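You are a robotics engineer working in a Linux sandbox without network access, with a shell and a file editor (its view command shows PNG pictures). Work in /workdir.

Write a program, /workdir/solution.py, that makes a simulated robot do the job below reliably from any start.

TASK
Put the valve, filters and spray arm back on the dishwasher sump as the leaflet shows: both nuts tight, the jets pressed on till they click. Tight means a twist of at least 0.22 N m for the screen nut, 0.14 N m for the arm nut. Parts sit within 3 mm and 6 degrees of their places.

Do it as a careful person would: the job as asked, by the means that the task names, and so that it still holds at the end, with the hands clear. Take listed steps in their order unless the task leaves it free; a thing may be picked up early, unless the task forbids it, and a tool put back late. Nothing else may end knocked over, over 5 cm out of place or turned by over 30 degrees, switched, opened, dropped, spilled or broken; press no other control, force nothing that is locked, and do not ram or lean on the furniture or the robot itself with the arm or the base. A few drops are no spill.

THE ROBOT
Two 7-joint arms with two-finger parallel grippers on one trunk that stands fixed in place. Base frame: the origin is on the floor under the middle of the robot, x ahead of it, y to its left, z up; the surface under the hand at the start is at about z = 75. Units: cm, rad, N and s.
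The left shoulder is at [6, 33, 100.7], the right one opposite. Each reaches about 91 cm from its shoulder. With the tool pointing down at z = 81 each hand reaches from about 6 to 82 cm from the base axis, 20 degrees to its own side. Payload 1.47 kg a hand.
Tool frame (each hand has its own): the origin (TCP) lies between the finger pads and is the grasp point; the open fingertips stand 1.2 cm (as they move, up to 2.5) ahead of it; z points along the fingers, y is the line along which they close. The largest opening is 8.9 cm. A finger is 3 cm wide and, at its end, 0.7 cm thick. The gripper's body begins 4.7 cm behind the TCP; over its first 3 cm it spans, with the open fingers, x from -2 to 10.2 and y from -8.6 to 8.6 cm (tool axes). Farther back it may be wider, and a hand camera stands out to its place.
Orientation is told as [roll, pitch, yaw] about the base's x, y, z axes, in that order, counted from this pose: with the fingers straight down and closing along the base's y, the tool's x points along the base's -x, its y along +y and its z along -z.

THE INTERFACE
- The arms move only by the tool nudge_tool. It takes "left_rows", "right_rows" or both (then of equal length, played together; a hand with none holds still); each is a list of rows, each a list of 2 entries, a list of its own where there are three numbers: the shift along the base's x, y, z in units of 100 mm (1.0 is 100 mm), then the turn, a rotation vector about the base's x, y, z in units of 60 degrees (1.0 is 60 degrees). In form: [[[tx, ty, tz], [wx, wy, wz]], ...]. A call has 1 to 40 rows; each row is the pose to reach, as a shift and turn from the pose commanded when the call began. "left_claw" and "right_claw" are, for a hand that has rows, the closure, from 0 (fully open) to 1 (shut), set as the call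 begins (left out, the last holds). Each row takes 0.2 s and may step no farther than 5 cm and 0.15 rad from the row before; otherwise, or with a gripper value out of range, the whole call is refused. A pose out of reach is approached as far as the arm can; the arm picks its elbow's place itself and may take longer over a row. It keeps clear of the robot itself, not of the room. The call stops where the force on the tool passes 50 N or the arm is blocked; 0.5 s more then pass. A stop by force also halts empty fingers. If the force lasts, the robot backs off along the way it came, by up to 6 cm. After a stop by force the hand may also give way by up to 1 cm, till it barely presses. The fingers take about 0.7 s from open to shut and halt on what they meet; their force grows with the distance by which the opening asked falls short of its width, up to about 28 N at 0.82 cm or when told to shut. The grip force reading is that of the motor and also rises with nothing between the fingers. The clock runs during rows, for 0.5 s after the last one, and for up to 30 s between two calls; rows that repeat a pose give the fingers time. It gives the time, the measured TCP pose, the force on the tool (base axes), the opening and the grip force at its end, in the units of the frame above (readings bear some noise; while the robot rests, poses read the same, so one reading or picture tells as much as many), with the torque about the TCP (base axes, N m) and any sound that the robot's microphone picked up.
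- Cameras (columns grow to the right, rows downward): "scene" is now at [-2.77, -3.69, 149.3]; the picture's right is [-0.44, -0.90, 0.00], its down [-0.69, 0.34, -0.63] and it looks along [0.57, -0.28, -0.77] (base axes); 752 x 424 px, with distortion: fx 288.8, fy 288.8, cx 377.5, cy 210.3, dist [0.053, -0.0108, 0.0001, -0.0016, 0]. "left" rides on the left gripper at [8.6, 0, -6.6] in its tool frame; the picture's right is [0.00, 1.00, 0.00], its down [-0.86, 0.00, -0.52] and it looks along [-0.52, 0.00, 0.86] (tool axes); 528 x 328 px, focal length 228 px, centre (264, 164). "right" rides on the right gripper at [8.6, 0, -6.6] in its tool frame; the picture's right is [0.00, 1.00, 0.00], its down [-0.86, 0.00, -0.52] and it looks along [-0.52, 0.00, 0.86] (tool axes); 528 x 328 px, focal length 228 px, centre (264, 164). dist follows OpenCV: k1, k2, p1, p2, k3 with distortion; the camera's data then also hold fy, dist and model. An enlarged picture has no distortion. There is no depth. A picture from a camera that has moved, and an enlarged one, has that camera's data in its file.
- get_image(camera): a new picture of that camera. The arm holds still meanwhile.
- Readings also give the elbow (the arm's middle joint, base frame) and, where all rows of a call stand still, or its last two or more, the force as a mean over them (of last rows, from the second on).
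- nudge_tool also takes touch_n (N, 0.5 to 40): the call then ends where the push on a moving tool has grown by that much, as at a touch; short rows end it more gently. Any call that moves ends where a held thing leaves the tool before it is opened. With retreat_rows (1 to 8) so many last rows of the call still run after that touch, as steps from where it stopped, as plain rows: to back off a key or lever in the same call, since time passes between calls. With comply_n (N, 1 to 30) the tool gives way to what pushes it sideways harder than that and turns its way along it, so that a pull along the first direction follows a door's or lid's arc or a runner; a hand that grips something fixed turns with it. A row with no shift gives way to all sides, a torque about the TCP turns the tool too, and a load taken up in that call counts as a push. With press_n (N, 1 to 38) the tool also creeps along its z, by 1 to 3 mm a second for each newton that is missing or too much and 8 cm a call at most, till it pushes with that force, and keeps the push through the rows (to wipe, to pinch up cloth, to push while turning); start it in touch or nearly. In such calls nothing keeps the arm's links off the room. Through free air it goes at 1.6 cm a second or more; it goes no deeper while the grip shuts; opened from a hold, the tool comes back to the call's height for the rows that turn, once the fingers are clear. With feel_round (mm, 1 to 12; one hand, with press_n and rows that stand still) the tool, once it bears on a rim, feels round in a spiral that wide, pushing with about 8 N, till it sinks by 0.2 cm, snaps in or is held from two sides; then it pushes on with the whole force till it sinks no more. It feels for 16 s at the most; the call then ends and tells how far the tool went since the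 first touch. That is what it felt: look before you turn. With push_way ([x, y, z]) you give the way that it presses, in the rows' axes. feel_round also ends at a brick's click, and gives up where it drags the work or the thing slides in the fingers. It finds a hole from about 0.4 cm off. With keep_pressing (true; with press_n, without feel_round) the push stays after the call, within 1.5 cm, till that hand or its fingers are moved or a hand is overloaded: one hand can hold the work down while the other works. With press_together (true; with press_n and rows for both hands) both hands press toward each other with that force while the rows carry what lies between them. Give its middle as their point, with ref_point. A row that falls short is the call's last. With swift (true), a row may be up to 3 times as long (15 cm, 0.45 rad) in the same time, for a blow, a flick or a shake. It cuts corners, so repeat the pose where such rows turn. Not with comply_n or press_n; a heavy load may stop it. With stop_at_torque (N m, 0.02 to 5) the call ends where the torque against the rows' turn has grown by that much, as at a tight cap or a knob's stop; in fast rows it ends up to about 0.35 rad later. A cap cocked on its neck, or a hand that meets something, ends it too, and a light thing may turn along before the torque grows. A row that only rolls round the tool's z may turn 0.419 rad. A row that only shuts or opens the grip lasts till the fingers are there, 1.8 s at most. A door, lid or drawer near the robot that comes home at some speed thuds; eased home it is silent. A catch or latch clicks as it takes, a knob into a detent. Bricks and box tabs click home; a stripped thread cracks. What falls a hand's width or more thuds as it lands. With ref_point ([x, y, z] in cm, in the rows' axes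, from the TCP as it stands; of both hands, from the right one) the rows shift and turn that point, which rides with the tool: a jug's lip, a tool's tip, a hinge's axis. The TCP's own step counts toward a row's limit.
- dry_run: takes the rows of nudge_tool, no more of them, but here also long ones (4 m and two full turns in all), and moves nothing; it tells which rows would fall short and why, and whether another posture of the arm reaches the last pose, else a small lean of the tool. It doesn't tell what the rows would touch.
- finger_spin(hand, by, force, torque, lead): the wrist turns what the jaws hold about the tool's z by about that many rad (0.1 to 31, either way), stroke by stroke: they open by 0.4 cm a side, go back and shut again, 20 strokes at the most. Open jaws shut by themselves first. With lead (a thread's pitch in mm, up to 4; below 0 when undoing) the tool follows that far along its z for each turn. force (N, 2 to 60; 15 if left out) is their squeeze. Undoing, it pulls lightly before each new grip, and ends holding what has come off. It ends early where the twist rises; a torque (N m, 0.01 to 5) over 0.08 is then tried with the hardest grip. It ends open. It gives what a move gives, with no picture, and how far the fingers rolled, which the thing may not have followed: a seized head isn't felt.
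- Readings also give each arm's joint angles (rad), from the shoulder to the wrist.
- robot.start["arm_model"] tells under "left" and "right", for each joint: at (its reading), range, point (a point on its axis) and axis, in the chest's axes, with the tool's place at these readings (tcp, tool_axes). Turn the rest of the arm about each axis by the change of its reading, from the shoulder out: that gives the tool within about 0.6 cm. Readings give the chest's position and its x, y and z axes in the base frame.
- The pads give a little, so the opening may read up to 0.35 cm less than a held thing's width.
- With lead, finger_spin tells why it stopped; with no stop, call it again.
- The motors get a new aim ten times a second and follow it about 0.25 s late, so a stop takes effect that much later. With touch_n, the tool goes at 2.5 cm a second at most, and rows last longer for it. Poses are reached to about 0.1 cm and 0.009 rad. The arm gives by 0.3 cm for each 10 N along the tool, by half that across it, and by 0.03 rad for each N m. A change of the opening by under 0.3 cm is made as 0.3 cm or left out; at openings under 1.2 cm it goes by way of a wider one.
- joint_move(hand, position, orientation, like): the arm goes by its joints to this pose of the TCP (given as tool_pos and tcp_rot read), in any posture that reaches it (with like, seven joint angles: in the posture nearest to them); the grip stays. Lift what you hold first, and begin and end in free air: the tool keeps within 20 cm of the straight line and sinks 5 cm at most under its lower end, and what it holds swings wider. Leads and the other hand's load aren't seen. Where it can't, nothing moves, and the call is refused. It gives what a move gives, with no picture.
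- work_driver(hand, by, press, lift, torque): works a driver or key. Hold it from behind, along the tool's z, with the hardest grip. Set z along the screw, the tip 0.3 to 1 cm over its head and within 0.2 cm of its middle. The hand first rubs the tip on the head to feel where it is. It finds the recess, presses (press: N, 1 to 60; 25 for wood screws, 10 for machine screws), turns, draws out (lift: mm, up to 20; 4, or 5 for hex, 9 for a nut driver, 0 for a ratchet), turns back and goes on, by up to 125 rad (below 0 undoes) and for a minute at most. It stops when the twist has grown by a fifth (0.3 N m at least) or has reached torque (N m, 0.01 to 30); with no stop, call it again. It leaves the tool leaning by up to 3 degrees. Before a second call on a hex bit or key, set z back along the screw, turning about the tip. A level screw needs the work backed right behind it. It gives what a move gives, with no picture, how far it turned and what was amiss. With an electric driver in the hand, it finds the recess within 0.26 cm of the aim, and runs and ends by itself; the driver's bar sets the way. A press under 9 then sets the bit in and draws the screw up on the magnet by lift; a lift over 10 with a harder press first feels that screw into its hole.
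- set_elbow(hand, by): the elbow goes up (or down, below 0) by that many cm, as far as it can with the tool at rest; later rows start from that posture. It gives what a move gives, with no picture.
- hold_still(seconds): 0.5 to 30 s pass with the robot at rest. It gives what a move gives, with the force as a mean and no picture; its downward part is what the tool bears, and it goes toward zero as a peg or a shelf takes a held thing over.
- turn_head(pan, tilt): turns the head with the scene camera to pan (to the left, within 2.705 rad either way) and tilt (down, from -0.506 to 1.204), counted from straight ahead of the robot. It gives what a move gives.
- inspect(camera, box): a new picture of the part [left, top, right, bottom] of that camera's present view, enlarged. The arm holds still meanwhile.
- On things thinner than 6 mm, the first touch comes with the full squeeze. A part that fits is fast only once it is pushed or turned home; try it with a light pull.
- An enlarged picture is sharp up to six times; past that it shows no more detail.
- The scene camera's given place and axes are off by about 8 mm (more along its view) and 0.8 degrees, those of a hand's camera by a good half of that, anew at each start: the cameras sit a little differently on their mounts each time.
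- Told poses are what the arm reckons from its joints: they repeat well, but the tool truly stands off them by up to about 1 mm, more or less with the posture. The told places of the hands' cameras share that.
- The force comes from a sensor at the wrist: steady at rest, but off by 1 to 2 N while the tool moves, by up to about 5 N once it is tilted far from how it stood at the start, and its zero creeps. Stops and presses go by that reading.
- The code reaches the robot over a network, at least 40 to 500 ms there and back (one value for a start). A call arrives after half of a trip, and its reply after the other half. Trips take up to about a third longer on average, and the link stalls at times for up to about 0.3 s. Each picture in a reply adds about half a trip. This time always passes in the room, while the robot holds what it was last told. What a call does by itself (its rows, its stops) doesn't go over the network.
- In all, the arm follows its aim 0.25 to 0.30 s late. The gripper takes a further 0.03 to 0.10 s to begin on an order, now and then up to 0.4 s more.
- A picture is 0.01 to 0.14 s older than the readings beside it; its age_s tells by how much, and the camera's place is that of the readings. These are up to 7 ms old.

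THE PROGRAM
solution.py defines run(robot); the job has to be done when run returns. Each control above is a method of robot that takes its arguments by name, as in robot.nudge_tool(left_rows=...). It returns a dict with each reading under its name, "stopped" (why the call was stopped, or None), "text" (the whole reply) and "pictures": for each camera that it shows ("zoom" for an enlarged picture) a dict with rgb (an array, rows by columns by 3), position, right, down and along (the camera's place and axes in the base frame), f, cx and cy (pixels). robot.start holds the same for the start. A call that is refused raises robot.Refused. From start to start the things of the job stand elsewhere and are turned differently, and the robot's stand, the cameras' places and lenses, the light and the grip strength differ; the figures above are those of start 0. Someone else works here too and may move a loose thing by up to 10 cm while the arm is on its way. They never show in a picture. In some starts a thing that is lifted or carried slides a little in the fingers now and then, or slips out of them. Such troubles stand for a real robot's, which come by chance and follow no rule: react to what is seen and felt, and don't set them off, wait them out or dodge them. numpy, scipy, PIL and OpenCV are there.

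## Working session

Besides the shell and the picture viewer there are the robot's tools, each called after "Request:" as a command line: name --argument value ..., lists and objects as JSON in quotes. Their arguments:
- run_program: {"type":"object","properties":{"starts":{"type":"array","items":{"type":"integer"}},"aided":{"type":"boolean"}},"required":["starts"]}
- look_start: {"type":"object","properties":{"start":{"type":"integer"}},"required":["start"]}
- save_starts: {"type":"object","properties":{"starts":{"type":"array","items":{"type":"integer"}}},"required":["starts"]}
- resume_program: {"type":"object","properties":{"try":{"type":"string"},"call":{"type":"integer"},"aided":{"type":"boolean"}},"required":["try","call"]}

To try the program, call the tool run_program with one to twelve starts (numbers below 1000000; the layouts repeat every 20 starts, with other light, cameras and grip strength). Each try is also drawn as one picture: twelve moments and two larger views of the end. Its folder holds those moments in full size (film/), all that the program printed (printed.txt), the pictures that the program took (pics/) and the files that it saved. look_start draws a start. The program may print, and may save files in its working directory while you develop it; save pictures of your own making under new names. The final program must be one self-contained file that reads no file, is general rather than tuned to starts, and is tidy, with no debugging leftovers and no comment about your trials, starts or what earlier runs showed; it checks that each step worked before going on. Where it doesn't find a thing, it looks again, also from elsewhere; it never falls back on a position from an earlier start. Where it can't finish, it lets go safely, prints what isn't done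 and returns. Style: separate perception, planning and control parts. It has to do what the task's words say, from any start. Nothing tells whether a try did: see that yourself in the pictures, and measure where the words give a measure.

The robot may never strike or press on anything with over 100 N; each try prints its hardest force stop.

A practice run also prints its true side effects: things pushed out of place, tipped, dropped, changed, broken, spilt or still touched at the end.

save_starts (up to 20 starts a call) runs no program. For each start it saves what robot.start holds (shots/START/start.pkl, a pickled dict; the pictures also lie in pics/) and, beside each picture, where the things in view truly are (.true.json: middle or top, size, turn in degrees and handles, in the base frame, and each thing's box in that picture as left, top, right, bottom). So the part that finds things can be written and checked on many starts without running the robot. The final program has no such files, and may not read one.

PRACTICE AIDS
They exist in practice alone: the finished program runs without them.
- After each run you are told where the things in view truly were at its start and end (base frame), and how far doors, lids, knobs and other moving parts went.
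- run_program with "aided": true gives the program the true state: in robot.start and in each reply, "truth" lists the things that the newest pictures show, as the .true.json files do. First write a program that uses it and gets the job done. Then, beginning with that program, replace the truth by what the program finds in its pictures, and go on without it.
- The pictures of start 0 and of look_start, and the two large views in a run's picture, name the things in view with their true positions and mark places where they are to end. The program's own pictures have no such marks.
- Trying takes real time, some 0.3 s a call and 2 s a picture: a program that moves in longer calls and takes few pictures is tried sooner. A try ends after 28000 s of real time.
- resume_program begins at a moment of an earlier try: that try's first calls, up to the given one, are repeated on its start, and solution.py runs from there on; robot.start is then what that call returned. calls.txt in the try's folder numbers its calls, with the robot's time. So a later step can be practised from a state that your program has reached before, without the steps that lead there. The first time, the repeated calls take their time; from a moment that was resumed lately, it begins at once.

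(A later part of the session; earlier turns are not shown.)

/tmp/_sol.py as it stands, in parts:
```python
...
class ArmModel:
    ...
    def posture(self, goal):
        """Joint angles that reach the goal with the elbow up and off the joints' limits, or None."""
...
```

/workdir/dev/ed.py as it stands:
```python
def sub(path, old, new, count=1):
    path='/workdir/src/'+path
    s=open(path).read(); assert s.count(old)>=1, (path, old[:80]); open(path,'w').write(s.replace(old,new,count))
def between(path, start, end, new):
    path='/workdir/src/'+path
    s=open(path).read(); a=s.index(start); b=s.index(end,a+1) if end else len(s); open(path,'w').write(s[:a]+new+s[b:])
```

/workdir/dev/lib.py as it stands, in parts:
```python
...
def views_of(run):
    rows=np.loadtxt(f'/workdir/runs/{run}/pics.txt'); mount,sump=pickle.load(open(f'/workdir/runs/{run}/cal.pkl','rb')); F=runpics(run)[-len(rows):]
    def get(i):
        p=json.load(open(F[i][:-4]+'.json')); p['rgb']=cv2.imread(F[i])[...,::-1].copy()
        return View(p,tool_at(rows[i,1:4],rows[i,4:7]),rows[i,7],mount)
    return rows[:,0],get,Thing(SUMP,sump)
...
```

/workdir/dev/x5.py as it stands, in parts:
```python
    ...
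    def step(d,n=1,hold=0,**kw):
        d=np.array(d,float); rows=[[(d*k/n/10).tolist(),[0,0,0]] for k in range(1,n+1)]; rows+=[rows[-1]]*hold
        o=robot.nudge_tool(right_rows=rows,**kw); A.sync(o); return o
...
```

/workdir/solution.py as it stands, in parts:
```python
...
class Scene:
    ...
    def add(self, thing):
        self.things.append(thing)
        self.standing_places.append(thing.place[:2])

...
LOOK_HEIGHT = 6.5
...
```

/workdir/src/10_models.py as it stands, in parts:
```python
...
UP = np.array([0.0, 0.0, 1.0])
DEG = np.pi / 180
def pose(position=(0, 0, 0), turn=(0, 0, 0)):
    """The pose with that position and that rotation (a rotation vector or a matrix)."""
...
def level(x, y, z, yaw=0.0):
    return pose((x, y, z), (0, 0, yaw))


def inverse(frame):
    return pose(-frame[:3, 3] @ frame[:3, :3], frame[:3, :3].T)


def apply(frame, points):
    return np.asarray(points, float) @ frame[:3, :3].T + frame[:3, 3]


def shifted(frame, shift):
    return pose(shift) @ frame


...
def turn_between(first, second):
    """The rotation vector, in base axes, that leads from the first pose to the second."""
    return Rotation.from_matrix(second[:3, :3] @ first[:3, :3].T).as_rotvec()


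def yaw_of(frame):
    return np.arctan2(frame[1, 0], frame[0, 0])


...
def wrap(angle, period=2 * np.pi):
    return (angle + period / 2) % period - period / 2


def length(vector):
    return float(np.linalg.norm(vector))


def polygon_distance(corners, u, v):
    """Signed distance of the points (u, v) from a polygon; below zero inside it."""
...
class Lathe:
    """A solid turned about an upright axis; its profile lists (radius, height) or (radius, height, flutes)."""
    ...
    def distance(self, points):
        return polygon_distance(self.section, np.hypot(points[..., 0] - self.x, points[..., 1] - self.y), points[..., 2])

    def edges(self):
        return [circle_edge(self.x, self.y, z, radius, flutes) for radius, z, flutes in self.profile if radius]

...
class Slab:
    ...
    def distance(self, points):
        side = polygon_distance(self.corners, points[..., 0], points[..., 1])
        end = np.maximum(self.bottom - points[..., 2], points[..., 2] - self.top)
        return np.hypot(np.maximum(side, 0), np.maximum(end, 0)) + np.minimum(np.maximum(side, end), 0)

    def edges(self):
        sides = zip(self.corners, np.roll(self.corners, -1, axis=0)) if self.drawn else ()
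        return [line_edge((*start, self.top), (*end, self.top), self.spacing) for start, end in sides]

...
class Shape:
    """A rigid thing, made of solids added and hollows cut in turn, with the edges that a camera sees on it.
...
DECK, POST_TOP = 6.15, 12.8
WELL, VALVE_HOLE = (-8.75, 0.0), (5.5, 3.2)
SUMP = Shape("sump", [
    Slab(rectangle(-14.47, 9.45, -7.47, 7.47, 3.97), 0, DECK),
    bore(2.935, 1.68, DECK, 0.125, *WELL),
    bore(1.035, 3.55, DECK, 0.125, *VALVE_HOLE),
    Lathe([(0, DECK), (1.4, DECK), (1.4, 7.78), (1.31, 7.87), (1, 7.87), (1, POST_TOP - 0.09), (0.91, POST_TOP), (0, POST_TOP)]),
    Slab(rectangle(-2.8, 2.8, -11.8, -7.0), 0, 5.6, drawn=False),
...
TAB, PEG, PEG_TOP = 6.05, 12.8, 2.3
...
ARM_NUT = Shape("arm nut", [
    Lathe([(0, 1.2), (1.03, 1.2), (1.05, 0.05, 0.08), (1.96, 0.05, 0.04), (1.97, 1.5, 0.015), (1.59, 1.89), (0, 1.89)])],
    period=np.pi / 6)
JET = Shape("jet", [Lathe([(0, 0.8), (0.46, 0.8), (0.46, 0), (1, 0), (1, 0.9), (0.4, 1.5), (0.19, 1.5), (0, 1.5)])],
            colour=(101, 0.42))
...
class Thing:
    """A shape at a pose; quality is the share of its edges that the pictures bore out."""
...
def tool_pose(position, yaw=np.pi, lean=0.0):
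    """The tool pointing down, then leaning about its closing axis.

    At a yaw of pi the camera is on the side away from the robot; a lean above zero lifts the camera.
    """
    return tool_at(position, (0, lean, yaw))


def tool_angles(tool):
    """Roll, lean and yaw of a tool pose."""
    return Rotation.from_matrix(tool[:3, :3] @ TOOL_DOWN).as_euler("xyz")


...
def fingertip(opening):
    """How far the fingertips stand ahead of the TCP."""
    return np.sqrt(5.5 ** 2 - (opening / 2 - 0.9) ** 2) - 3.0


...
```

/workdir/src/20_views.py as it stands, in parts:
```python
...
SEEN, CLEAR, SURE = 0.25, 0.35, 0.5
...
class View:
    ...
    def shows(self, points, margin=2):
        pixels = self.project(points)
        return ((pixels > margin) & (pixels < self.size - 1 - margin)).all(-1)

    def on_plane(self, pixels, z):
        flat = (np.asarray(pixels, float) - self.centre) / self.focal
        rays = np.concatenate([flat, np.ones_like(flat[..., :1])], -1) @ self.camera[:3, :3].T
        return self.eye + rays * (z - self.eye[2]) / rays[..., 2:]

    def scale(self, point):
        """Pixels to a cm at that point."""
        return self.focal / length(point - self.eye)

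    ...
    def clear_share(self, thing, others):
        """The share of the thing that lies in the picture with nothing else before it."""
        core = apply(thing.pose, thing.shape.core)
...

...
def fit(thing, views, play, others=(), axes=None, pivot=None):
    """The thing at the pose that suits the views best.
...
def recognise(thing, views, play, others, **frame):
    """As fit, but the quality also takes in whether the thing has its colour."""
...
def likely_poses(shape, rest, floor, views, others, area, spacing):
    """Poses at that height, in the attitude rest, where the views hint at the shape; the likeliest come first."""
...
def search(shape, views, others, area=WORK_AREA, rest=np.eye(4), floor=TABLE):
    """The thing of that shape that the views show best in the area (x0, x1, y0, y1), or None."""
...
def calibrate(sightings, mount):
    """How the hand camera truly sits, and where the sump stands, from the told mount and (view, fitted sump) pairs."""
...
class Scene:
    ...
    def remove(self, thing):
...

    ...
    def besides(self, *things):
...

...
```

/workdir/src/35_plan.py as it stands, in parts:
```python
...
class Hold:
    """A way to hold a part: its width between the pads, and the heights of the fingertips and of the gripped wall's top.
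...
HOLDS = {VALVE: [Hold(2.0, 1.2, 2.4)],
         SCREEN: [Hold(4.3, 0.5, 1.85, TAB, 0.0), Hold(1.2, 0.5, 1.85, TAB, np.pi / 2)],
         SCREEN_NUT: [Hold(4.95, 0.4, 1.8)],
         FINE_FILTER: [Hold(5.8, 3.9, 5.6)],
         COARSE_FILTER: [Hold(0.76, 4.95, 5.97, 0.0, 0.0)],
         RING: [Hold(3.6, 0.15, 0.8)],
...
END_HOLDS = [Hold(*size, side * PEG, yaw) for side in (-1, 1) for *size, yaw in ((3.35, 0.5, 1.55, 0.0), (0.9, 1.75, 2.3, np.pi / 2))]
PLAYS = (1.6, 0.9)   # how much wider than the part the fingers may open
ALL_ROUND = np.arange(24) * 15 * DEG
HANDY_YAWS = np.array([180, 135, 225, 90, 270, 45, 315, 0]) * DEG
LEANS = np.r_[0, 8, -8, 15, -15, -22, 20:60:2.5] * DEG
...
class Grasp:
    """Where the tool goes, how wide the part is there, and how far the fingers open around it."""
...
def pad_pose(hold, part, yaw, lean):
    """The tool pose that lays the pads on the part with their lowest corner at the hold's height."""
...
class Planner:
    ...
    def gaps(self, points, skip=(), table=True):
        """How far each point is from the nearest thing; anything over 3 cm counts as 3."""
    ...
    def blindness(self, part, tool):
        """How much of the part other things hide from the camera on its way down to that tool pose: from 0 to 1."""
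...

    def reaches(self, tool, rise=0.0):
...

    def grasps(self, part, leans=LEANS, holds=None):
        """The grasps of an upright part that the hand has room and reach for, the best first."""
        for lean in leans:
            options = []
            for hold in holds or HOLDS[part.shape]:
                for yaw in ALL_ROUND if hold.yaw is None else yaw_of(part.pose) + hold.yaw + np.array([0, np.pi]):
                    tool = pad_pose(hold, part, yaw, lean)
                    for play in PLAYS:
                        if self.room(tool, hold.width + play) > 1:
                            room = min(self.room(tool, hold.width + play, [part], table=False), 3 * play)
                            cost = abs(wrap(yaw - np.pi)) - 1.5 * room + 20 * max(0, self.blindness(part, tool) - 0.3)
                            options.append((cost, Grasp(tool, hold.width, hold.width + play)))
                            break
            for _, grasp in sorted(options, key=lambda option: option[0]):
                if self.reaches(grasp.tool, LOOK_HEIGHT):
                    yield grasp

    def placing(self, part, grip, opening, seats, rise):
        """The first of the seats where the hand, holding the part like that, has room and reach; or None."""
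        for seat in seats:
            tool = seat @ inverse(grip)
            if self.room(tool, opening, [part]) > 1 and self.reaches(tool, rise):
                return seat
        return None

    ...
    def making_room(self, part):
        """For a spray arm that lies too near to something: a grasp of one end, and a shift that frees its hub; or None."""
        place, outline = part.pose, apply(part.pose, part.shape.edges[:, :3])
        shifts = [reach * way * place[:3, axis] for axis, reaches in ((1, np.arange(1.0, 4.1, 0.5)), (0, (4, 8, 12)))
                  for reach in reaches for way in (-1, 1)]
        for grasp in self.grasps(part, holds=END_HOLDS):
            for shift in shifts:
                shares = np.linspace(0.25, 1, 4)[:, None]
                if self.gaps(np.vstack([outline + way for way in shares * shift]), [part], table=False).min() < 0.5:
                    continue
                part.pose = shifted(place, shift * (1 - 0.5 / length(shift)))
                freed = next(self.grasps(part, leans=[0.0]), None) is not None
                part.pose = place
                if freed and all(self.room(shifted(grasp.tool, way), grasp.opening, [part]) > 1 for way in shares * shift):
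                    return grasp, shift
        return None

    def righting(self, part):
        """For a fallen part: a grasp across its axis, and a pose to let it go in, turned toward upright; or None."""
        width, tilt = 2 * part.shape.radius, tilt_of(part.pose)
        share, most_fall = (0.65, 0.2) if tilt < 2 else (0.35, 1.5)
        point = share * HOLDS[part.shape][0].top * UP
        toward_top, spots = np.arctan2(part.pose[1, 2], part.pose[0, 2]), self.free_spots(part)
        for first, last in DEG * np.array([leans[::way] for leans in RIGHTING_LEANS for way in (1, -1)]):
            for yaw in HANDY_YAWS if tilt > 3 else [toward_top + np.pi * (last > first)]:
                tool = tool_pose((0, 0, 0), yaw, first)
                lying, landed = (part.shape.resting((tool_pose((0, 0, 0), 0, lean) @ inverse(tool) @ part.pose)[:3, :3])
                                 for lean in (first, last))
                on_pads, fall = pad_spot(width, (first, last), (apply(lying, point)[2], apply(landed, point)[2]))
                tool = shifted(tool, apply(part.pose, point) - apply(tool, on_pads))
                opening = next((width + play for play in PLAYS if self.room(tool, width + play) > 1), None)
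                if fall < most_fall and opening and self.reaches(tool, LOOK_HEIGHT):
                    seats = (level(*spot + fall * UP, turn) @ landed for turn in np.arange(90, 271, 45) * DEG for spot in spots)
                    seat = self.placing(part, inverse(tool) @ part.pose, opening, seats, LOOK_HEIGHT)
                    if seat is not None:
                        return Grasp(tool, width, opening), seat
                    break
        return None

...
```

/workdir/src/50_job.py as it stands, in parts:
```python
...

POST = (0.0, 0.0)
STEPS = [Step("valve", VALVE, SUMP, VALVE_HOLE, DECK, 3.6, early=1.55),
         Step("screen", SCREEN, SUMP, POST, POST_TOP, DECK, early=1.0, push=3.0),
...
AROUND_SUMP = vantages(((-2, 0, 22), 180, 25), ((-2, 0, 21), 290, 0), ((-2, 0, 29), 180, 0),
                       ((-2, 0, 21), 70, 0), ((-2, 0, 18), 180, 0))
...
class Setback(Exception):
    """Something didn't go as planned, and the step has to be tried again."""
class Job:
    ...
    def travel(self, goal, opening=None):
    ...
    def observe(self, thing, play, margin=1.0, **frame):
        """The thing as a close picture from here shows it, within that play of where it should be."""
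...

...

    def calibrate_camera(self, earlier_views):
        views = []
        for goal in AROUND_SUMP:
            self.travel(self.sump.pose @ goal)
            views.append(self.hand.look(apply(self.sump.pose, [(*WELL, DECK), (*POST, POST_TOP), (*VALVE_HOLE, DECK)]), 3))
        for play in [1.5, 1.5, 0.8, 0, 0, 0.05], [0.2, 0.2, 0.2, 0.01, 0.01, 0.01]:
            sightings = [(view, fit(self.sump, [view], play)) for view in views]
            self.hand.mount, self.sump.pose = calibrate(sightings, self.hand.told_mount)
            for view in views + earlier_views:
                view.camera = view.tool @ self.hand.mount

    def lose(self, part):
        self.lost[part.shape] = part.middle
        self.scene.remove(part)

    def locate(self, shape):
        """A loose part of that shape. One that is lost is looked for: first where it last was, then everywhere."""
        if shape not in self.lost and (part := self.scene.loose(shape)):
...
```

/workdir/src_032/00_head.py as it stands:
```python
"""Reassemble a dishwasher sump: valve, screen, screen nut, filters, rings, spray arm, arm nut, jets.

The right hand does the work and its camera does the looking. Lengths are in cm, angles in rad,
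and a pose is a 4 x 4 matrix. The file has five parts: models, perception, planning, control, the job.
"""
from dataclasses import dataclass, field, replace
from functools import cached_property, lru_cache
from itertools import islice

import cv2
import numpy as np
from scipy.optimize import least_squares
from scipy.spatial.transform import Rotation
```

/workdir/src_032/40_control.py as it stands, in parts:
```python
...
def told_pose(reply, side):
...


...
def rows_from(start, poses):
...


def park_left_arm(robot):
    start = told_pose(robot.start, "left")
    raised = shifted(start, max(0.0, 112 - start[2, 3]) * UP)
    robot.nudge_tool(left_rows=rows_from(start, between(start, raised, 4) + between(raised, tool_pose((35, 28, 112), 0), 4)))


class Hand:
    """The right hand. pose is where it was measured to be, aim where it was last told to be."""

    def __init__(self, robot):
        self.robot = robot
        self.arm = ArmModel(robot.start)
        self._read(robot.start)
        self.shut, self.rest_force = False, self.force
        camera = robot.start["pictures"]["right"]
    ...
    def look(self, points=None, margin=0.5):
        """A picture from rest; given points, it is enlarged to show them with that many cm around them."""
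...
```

```bash
cd /workdir && python3 - <<'EOF'
exec(open('/workdir/dev/ed.py').read())
between('35_plan.py', '    def grasps(self, part', '    def placing(', '''    def opening_for(self, tool, width):
        """How far the fingers can open around something that wide at that tool pose; None if they have no room."""
        return next((width + play for play in (1.6, 0.9) if self.room(tool, width + play) > 1), None)

    def grasps(self, part, leans=LEANS, holds=None):
        """The grasps of an upright part that the hand has room, sight and reach for, the best first."""
        for lean in leans:
            options = []
            for hold in holds or HOLDS[part.shape]:
                for yaw in ALL_ROUND if hold.yaw is None else yaw_of(part.pose) + hold.yaw + np.array([0, np.pi]):
                    tool = pad_pose(hold, part, yaw, lean)
                    opening = self.opening_for(tool, hold.width)
                    if opening and (blindness := self.blindness(part, tool)) < 0.85:
                        room = min(self.room(tool, opening, [part], table=False), 3 * (opening - hold.width))
                        cost = abs(wrap(yaw - np.pi)) - 1.5 * room + 20 * max(0, blindness - 0.4)
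                        options.append((cost, Grasp(tool, hold.width, opening)))
            for _, grasp in sorted(options, key=lambda option: option[0]):
                if self.reaches(grasp.tool, LOOK_HEIGHT):
                    yield grasp

''')
sub('35_plan.py', '''                opening = next((width + play for play in PLAYS if self.room(tool, width + play) > 1), None)
''', '''                opening = self.opening_for(tool, width)
''')
sub('35_plan.py', 'PLAYS = (1.6, 0.9)   # how much wider than the part the fingers may open\n', '')
for f in ('10_models.py','20_views.py'):
    p='/workdir/src/'+f; s=open(p).read().rstrip('\n')+'\n\n'; open(p,'w').write(s)
EOF
dev/mk.sh final; python3 -m pyflakes solution.py 2>&1 | head; python3 -m pycodestyle --max-line-length=130 solution.py 2>&1 | head; awk 'length>125 {print FILENAME": "FNR": "length}' src/*.py; grep -n "^# ====" -B3 solution.py | head -60
```

```text
ok
python3.13: No module named pyflakes
python3.13: No module named pycodestyle
src/10_models.py: 154: 126
src/10_models.py: 227: 129
src/10_models.py: 264: 132
src/35_plan.py: 26: 134
src/35_plan.py: 166: 128
src/35_plan.py: 205: 132
src/40_control.py: 22: 128
src/40_control.py: 105: 126
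src/40_control.py: 118: 127
src/50_job.py: 123: 127
src/50_job.py: 185: 127
src/50_job.py: 201: 127
src/50_job.py: 282: 130
src/50_job.py: 374: 126
13-from scipy.spatial.transform import Rotation
14-
15-
16:# ======================================================================================
17-# Models: poses, the shapes of the things and the shape of the hand
18:# ======================================================================================
--
360-                     + [box_surface((-4.5, 4.5, -4.5, 4.5, -28.0, -12.0), 3.0)])
361-
362-
363:# ======================================================================================
364-# Perception: pictures, and fitting the models' edges to them
365:# ======================================================================================
--
691-        return polygon_distance(hull, points[:, 0], points[:, 1]) < 0
692-
693-
694:# ======================================================================================
695-# Planning: postures, room for the hand, grasps and routes
696:# ======================================================================================
--
965-        return [shifted(tool, (height - tool[2, 3]) * UP) for tool, height in zip(poses, heights)] + [goal]
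966-
967-
968:# ======================================================================================
969-# Control: the hand, its camera and its guarded moves
970:# ======================================================================================
--
1119-        return View(reply["pictures"]["right" if points is None else "zoom"], self.pose, self.opening, self.mount)
1120-
1121-
1122:# ======================================================================================
1123-# The job
1124:# ======================================================================================
```

```bash
cd /workdir && awk 'length>120 {print FILENAME":"FNR": "$0}' src/*.py | sed 's/^src.//' ; python3 - <<'EOF'
import ast,re,collections
src=open('/workdir/solution.py').read(); t=ast.parse(src)
defs=set()
for n in ast.walk(t):
    if isinstance(n,(ast.FunctionDef,ast.ClassDef)): defs.add(n.name)
for n in t.body:
    if isinstance(n,ast.Assign):
        for x in ast.walk(n.targets[0]):
            if isinstance(x,ast.Name): defs.add(x.id)
    if isinstance(n,(ast.Import,ast.ImportFrom)):
        for a in n.names: defs.add(a.asname or a.name)
for n in ast.walk(t):
    if isinstance(n,ast.Attribute) and isinstance(n.ctx,ast.Store): defs.add(n.attr)
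print([d for d in defs if len(re.findall(r'\b'+d+r'\b',src))<2])
EOF
```

```text
10_models.py:102:         return polygon_distance(self.section, np.hypot(points[..., 0] - self.x, points[..., 1] - self.y), points[..., 2])
10_models.py:154:     middles = [(x1 - corner, y1 - corner), (x0 + corner, y1 - corner), (x0 + corner, y0 + corner), (x1 - corner, y0 + corner)]
10_models.py:162:     return Lathe([(0, bottom), (radius, bottom), (radius, top - chamfer), (mouth, top), (mouth, top + 0.2), (0, top + 0.2)],
10_models.py:203:         return shifted(frame, -np.r_[apply(frame, self.height / 2 * UP)[:2], apply(frame, self.edges[:, :3])[:, 2].min()])
10_models.py:216:         crossing[crossing] = (self.distance(points[crossing, None] + steps[..., None] * ways[crossing, None]) < -0.02).any(1)
10_models.py:227:     Lathe([(0, DECK), (1.4, DECK), (1.4, 7.78), (1.31, 7.87), (1, 7.87), (1, POST_TOP - 0.09), (0.91, POST_TOP), (0, POST_TOP)]),
10_models.py:238: VALVE = Shape("valve", [Lathe([(0, 0), (0.85, 0), (0.99, 0.15), (0.99, 2.41), (0.85, 2.56), (0, 2.56)])], colour=(4, 0.65))
10_models.py:247:     Lathe([(0, 0), (2.75, 0), (2.9, 0.15), (2.9, 4.45), (2.9, 5.6), (2.51, 5.6), (2.42, 5.51), (2.42, 0.77), (0, 0.77)])])
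10_models.py:259:     Lathe([(0, 1.2), (1.03, 1.2), (1.05, 0.05, 0.08), (1.96, 0.05, 0.04), (1.97, 1.5, 0.015), (1.59, 1.89), (0, 1.89)])],
10_models.py:264: FALLEN_TILTS = {VALVE: [90], SCREEN_NUT: [90], FINE_FILTER: [90, 180], COARSE_FILTER: [90], ARM_NUT: [90, 180], JET: [90, 135, 180]}
10_models.py:344:             (-2.0, 3.5, -5.1, 5.1, -12.0, -4.7), (-5.7, -2.5, -3.5, 3.5, -12.0, -8.3), (3.5, 11.2, -2.6, 2.6, -11.0, -5.5)]
20_views.py:247:     guesses = (Thing(shape, guess) for guess in islice(likely_poses(shape, rest, floor, views, others, area, spacing), 40))
20_views.py:249:     for guess in islice((guess for guess in guesses if any(view.clear_share(guess, others) > 0.5 for view in views)), 6):
20_views.py:271:     marks = np.array([(0, 0, POST_TOP), (0, 0, DECK), (*WELL, DECK), (*VALVE_HOLE, DECK), (-4, -6, DECK), (-4, 6, DECK)])
20_views.py:275:         seen.append((view.tool @ mount, marks[view.shows(points)], apply(inverse(view.camera), points[view.shows(points)])))
35_plan.py:5:     """A way to hold a part: its width between the pads, and the heights of the fingertips and of the gripped wall's top.
35_plan.py:26: END_HOLDS = [Hold(*size, side * PEG, yaw) for side in (-1, 1) for *size, yaw in ((3.35, 0.5, 1.55, 0.0), (0.9, 1.75, 2.3, np.pi / 2))]
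35_plan.py:77:                 near = (np.hypot(local[:, 0], local[:, 1]) < thing.shape.radius + 3) & (local[:, 2] < thing.shape.height + 3)
35_plan.py:130:                 if unbroken and all(self.room(tool, grasp.opening, [part]) > 1 and self.reaches(tool) for tool in sweep):
35_plan.py:135:         """For a spray arm that lies too near to something: a grasp of one end, and a shift that frees its hub; or None."""
35_plan.py:147:                 if freed and all(self.room(shifted(grasp.tool, way), grasp.opening, [part]) > 1 for way in shares * shift):
35_plan.py:166:                     seats = (level(*spot + fall * UP, turn) @ landed for turn in np.arange(90, 271, 45) * DEG for spot in spots)
35_plan.py:205:             points = np.vstack([points, apply(grip, part.shape.edges[::3, :3]), apply(grip, part.shape.edges[::3, :3] * (1, 1, 0))])
40_control.py:22:     return [[((goal[:3, 3] - start[:3, 3]) / 10).tolist(), (turn_between(start, goal) / (60 * DEG)).tolist()] for goal in poses]
40_control.py:28:     robot.nudge_tool(left_rows=rows_from(start, between(start, raised, 4) + between(raised, tool_pose((35, 28, 112), 0), 4)))
40_control.py:105:             reply = self.robot.joint_move(hand="right", position=goal[:3, 3].tolist(), orientation=tool_angles(goal).tolist(),
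40_control.py:114:         True once the tool is at the height or something snaps home; false if it bears on something that gives it no lead.
40_control.py:118:             if self.pose[2, 3] < height + 0.1 or any(sound in self.reply["text"] for sound in ("heard: snap", "heard: click")):
50_job.py:71:     held is the part in the hand and grip its pose in the tool frame; lost tells where a part that went missing last was.
50_job.py:123:         """Grip a nut that sits on the post with the tool's axis right on the post's, feeling from two sides; gives the TCP."""
50_job.py:185:             if view.clear_share(part, others) > 0.7 and recognise(part, [view], [0.4, 0.4, 0, 0, 0, 0], others).quality < SEEN:
50_job.py:196:             found = search(SUMP, views, [thing for thing in self.scene.besides(sump) if thing not in self.scene.carriers])
50_job.py:201:         if found.quality > CLEAR and length(found.place - sump.place) + 10 * length(turn_between(sump.pose, found.pose)) > 0.2:
50_job.py:216:             views.append(self.hand.look(apply(self.sump.pose, [(*WELL, DECK), (*POST, POST_TOP), (*VALVE_HOLE, DECK)]), 3))
50_job.py:262:         axes, pads = level(0, 0, 0, tool_angles(tool)[2])[:3, :3], apply(tool, (0, 0, fingertip(self.hand.opening) - 0.5))
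50_job.py:282:             found.pose = shifted(found.pose, sight * (upright if abs(upright - self.gauge) < 0.3 and not at_rest else self.gauge))
50_job.py:374:         """Measure the held part and its guide in one picture. Gives the seat as seen there, and how far the part has slid."""
50_job.py:423:         found = self.observe(part, [0.1, 0.1, step.early + 0.6, 0, 0, min(part.shape.period / 2, 0.26)], pivot=part.place)
50_job.py:465:         The view from above decides. The last degrees are steered by the view from the grip, less what that has misjudged.
50_job.py:556:             part.pose = level(*part.place, yaw_of(self.sump.pose) + wrap(yaw_of(part.pose) - yaw_of(self.sump.pose), np.pi))
['field', 'on_plane', 'run']
```

```bash
cd /workdir && python3 - <<'EOF'
exec(open('/workdir/dev/ed.py').read())
sub('00_head.py','from dataclasses import dataclass, field, replace','from dataclasses import dataclass, replace')
M='10_models.py'
sub(M,'''        return polygon_distance(self.section, np.hypot(points[..., 0] - self.x, points[..., 1] - self.y), points[..., 2])
''','''        radii = np.hypot(points[..., 0] - self.x, points[..., 1] - self.y)
        return polygon_distance(self.section, radii, points[..., 2])
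''')
sub(M,'''    middles = [(x1 - corner, y1 - corner), (x0 + corner, y1 - corner), (x0 + corner, y0 + corner), (x1 - corner, y0 + corner)]
''','''    x0, x1, y0, y1 = x0 + corner, x1 - corner, y0 + corner, y1 - corner
    middles = [(x1, y1), (x0, y1), (x0, y0), (x1, y0)]
''')
sub(M,'''    return Lathe([(0, bottom), (radius, bottom), (radius, top - chamfer), (mouth, top), (mouth, top + 0.2), (0, top + 0.2)],
                 x, y, hollow=True)
''','''    profile = [(0, bottom), (radius, bottom), (radius, top - chamfer), (mouth, top), (mouth, top + 0.2), (0, top + 0.2)]
    return Lathe(profile, x, y, hollow=True)
''')
sub(M,'''        return shifted(frame, -np.r_[apply(frame, self.height / 2 * UP)[:2], apply(frame, self.edges[:, :3])[:, 2].min()])
''','''        x, y, _ = apply(frame, self.height / 2 * UP)
        return shifted(frame, (-x, -y, -apply(frame, self.edges[:, :3])[:, 2].min()))
''')
sub(M,'''        crossing[crossing] = (self.distance(points[crossing, None] + steps[..., None] * ways[crossing, None]) < -0.02).any(1)
''','''        probes = points[crossing, None] + steps[..., None] * ways[crossing, None]
        crossing[crossing] = (self.distance(probes) < -0.02).any(1)
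''')
sub(M,'''    Lathe([(0, DECK), (1.4, DECK), (1.4, 7.78), (1.31, 7.87), (1, 7.87), (1, POST_TOP - 0.09), (0.91, POST_TOP), (0, POST_TOP)]),
''','''    Lathe([(0, DECK), (1.4, DECK), (1.4, 7.78), (1.31, 7.87), (1, 7.87),
           (1, POST_TOP - 0.09), (0.91, POST_TOP), (0, POST_TOP)]),
''')
sub(M,'''VALVE = Shape("valve", [Lathe([(0, 0), (0.85, 0), (0.99, 0.15), (0.99, 2.41), (0.85, 2.56), (0, 2.56)])], colour=(4, 0.65))
''','''VALVE = Shape("valve", [
    Lathe([(0, 0), (0.85, 0), (0.99, 0.15), (0.99, 2.41), (0.85, 2.56), (0, 2.56)])], colour=(4, 0.65))
''')
sub(M,'''(2.9, 5.6), (2.51, 5.6), (2.42, 5.51), (2.42, 0.77), (0, 0.77)])])
''','''(2.9, 5.6),
           (2.51, 5.6), (2.42, 5.51), (2.42, 0.77), (0, 0.77)])])
''')
sub(M,'''(1.96, 0.05, 0.04), (1.97, 1.5, 0.015), (1.59, 1.89), (0, 1.89)])],
    period=np.pi / 6)
''','''(1.96, 0.05, 0.04),
           (1.97, 1.5, 0.015), (1.59, 1.89), (0, 1.89)])], period=np.pi / 6)
''')
sub(M,'''COARSE_FILTER: [90], ARM_NUT: [90, 180], JET: [90, 135, 180]}''','''COARSE_FILTER: [90],
                ARM_NUT: [90, 180], JET: [90, 135, 180]}''')
sub(M,'''(-5.7, -2.5, -3.5, 3.5, -12.0, -8.3), (3.5, 11.2, -2.6, 2.6, -11.0, -5.5)]''','''(-5.7, -2.5, -3.5, 3.5, -12.0, -8.3),
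            (3.5, 11.2, -2.6, 2.6, -11.0, -5.5)]''')
V='20_views.py'
between(V,'    def on_plane(','    def scale(','')
sub(V,'''    guesses = (Thing(shape, guess) for guess in islice(likely_poses(shape, rest, floor, views, others, area, spacing), 40))
    best = Thing(shape, rest)
    for guess in islice((guess for guess in guesses if any(view.clear_share(guess, others) > 0.5 for view in views)), 6):
''','''    hinted = islice(likely_poses(shape, rest, floor, views, others, area, spacing), 40)
    guesses = (Thing(shape, guess) for guess in hinted)
    in_sight = (guess for guess in guesses if any(view.clear_share(guess, others) > 0.5 for view in views))
    best = Thing(shape, rest)
    for guess in islice(in_sight, 6):
''')
sub(V,'''    marks = np.array([(0, 0, POST_TOP), (0, 0, DECK), (*WELL, DECK), (*VALVE_HOLE, DECK), (-4, -6, DECK), (-4, 6, DECK)])
''','''    marks = np.array([(*POST, POST_TOP)] + [(*spot, DECK) for spot in (POST, WELL, VALVE_HOLE, (-4, -6), (-4, 6))])
''')
sub(V,'''        seen.append((view.tool @ mount, marks[view.shows(points)], apply(inverse(view.camera), points[view.shows(points)])))
''','''        shown = view.shows(points)
        seen.append((view.tool @ mount, marks[shown], apply(inverse(view.camera), points[shown])))
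''')
sub(M,'WELL, VALVE_HOLE = (-8.75, 0.0), (5.5, 3.2)','POST, WELL, VALVE_HOLE = (0.0, 0.0), (-8.75, 0.0), (5.5, 3.2)')
P='35_plan.py'
sub(P,'''"""A way to hold a part: its width between the pads, and the heights of the fingertips and of the gripped wall's top.''',
      '''"""A way to hold a part: its width between the pads, and the heights of the fingertips and of the wall's top.''')
sub(P,'''END_HOLDS = [Hold(*size, side * PEG, yaw) for side in (-1, 1) for *size, yaw in ((3.35, 0.5, 1.55, 0.0), (0.9, 1.75, 2.3, np.pi / 2))]
''','''END_HOLDS = [hold for x in (-PEG, PEG)
             for hold in (Hold(3.35, 0.5, 1.55, x, 0.0), Hold(0.9, 1.75, 2.3, x, np.pi / 2))]
''')
sub(P,'''                near = (np.hypot(local[:, 0], local[:, 1]) < thing.shape.radius + 3) & (local[:, 2] < thing.shape.height + 3)
''','''                near = np.hypot(local[:, 0], local[:, 1]) < thing.shape.radius + 3
                near &= local[:, 2] < thing.shape.height + 3
''')
sub(P,'''                if unbroken and all(self.room(tool, grasp.opening, [part]) > 1 and self.reaches(tool) for tool in sweep):
''','''                free = (self.room(tool, grasp.opening, [part]) > 1 and self.reaches(tool) for tool in sweep)
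                if unbroken and all(free):
''')
sub(P,'''"""For a spray arm that lies too near to something: a grasp of one end, and a shift that frees its hub; or None."""''',
      '''"""For a spray arm too near to something: a grasp of one end, and a shift that frees its hub; or None."""''')
sub(P,'''                shares = np.linspace(0.25, 1, 4)[:, None]
                if self.gaps(np.vstack([outline + way for way in shares * shift]), [part], table=False).min() < 0.5:
''','''                ways = np.linspace(0.25, 1, 4)[:, None] * shift
                if self.gaps(np.vstack([outline + way for way in ways]), [part], table=False).min() < 0.5:
''')
sub(P,'> 1 for way in shares * shift):','> 1 for way in ways):')
sub(P,'''                    seats = (level(*spot + fall * UP, turn) @ landed for turn in np.arange(90, 271, 45) * DEG for spot in spots)
''','''                    seats = (level(*spot, turn * DEG) @ landed
                             for turn in range(90, 271, 45) for spot in spots + fall * UP)
''')
sub(P,'''            points = np.vstack([points, apply(grip, part.shape.edges[::3, :3]), apply(grip, part.shape.edges[::3, :3] * (1, 1, 0))])
''','''            outline = part.shape.edges[::3, :3]
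            points = np.vstack([points, apply(grip, outline), apply(grip, outline * (1, 1, 0))])
''')
C='40_control.py'
sub(C,'''    return [[((goal[:3, 3] - start[:3, 3]) / 10).tolist(), (turn_between(start, goal) / (60 * DEG)).tolist()] for goal in poses]
''','''    return [[((goal[:3, 3] - start[:3, 3]) / 10).tolist(), (turn_between(start, goal) / (60 * DEG)).tolist()]
            for goal in poses]
''')
between(C,'def park_left_arm','class Hand','''def park_left_arm(robot):
    start = told_pose(robot.hold_still(seconds=0.5), "left")
    raised = shifted(start, max(0.0, 112 - start[2, 3]) * UP)
    way = between(start, raised, 4) + between(raised, tool_pose((35, 28, 112), 0), 4)
    robot.nudge_tool(left_rows=rows_from(start, way))


''')
sub(C,'''position=goal[:3, 3].tolist(), orientation=tool_angles(goal).tolist(),
                                          like=posture.tolist())''','''position=goal[:3, 3].tolist(),
                                          orientation=tool_angles(goal).tolist(), like=posture.tolist())''')
sub(C,'True once the tool is at the height or something snaps home; false if it bears on something that gives it no lead.',
      'True once the tool is at the height or something snaps home; false if it bears on something and stays there.')
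sub(C,'''            if self.pose[2, 3] < height + 0.1 or any(sound in self.reply["text"] for sound in ("heard: snap", "heard: click")):
''','''            snapped = any(sound in self.reply["text"] for sound in ("heard: snap", "heard: click"))
            if snapped or self.pose[2, 3] < height + 0.1:
''')
J='50_job.py'
sub(J,'POST = (0.0, 0.0)\n','')
sub(J,'''    held is the part in the hand and grip its pose in the tool frame; lost tells where a part that went missing last was.
''','''    held is the part in the hand and grip its pose in the tool frame; lost tells where a missing part last was.
''')
sub(J,'''"""Grip a nut that sits on the post with the tool's axis right on the post's, feeling from two sides; gives the TCP."""''',
      '''"""Grip a nut on the post with the tool's axis right on the post's, feeling from two sides; gives the TCP."""''')
sub(J,'''            if view.clear_share(part, others) > 0.7 and recognise(part, [view], [0.4, 0.4, 0, 0, 0, 0], others).quality < SEEN:
''','''            in_sight = view.clear_share(part, others) > 0.7
            if in_sight and recognise(part, [view], [0.4, 0.4, 0, 0, 0, 0], others).quality < SEEN:
''')
sub(J,'''            found = search(SUMP, views, [thing for thing in self.scene.besides(sump) if thing not in self.scene.carriers])
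            if found:
''','''            if found := search(SUMP, views, self.scene.besides(sump, *self.scene.carriers)):
''')
sub(J,'''        if found.quality > CLEAR and length(found.place - sump.place) + 10 * length(turn_between(sump.pose, found.pose)) > 0.2:
''','''        change = length(found.place - sump.place) + 10 * length(turn_between(sump.pose, found.pose))
        if found.quality > CLEAR and change > 0.2:
''')
between(J,'    def calibrate_camera(','    def lose(','''    def calibrate_camera(self, earlier_views):
        """Learn from pictures of the sump from several sides how the camera sits, and correct the views by it."""
        views, marks = [], apply(self.sump.pose, [(*WELL, DECK), (*POST, POST_TOP), (*VALVE_HOLE, DECK)])
        for goal in AROUND_SUMP:
            self.travel(self.sump.pose @ goal)
            views.append(self.hand.look(marks, 3))
        for play in [1.5, 1.5, 0.8, 0, 0, 0.05], [0.2, 0.2, 0.2, 0.01, 0.01, 0.01]:
            sightings = [(view, fit(self.sump, [view], play)) for view in views]
            self.hand.mount, self.sump.pose = calibrate(sightings, self.hand.told_mount)
            for view in views + earlier_views:
                view.camera = view.tool @ self.hand.mount
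        if min(sump.quality for _, sump in sightings) < SEEN:
            self.hand.mount = self.hand.told_mount
            self.scene.remove(self.sump)
            raise Setback("the pictures of the sump don't agree")

''')
sub(J,'''        axes, pads = level(0, 0, 0, tool_angles(tool)[2])[:3, :3], apply(tool, (0, 0, fingertip(self.hand.opening) - 0.5))
''','''        axes = level(0, 0, 0, tool_angles(tool)[2])[:3, :3]
        pads = apply(tool, (0, 0, fingertip(self.hand.opening) - 0.5))
''')
sub(J,'''            found.pose = shifted(found.pose, sight * (upright if abs(upright - self.gauge) < 0.3 and not at_rest else self.gauge))
''','''            plausible = not at_rest and abs(upright - self.gauge) < 0.3
            found.pose = shifted(found.pose, sight * (upright if plausible else self.gauge))
''')
sub(J,'''"""Measure the held part and its guide in one picture. Gives the seat as seen there, and how far the part has slid."""''',
      '''"""Measure the held part and its guide in one picture. Gives the seat as seen there, and the part's slide."""''')
sub(J,'''        found = self.observe(part, [0.1, 0.1, step.early + 0.6, 0, 0, min(part.shape.period / 2, 0.26)], pivot=part.place)
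''','''        play = [0.1, 0.1, step.early + 0.6, 0, 0, min(part.shape.period / 2, 0.26)]
        found = self.observe(part, play, pivot=part.place)
''')
sub(J,'The view from above decides. The last degrees are steered by the view from the grip, less what that has misjudged.',
      'The view from above decides. The view from the grip steers the last degrees, less what it has misjudged so far.')
sub(J,'''            part.pose = level(*part.place, yaw_of(self.sump.pose) + wrap(yaw_of(part.pose) - yaw_of(self.sump.pose), np.pi))
''','''            along_sump = yaw_of(self.sump.pose)
            part.pose = level(*part.place, along_sump + wrap(yaw_of(part.pose) - along_sump, np.pi))
''')
EOF
awk 'length>120 {print FILENAME":"FNR": "$0}' src/*.py; cat > dev/t15.py <<'EOF'
exec(open('/workdir/dev/lib.py').read())
for run in sys.argv[1:]:
    ts,get,sump=views_of(run); print(run,[round(fit(sump,[get(i)],[.2,.2,.2,.01,.01,.01]).quality,2) for i in range(5,10)],flush=True)
EOF
python3 dev/t15.py $(cd runs; ls -d 032_* 031_*)
```

```text
031_start37 [0.72, 0.7, 0.72, 0.68, 0.69]
032_start21 [0.71, 0.68, 0.7, 0.65, 0.69]
032_start22 [0.74, 0.71, 0.73, 0.68, 0.7]
032_start23 [0.72, 0.68, 0.71, 0.68, 0.67]
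032_start24 [0.73, 0.67, 0.7, 0.67, 0.71]
032_start25 [0.72, 0.69, 0.72, 0.69, 0.72]
032_start26 [0.72, 0.65, 0.71, 0.66, 0.69]
032_start27 [0.73, 0.7, 0.71, 0.69, 0.71]
032_start29 [0.72, 0.68, 0.72, 0.68, 0.69]
032_start35 [0.66, 0.68, 0.69, 0.67, 0.67]
032_start36 [0.73, 0.67, 0.74, 0.68, 0.72]
```

```bash
cd /workdir; ls; wc -l src/*; cat dev/mk.sh
```

```text
dev
pics
runs
shots
solution.py
src
src_026
src_028
src_029
src_032
start0
   14 src/00_head.py
  356 src/10_models.py
  329 src/20_views.py
   55 src/30_arm.py
  223 src/35_plan.py
  157 src/40_control.py
  592 src/50_job.py
 1726 total
#!/bin/sh
cd /workdir && if [ "$1" = final ]; then cat src/*.py > solution.py; else cat src/*.py dev/log.py $1 > solution.py; fi && python3 -c "import ast;ast.parse(open('/workdir/solution.py').read())" && cd /tmp && python3 -c "exec(open('/workdir/solution.py').read())" && echo ok
```

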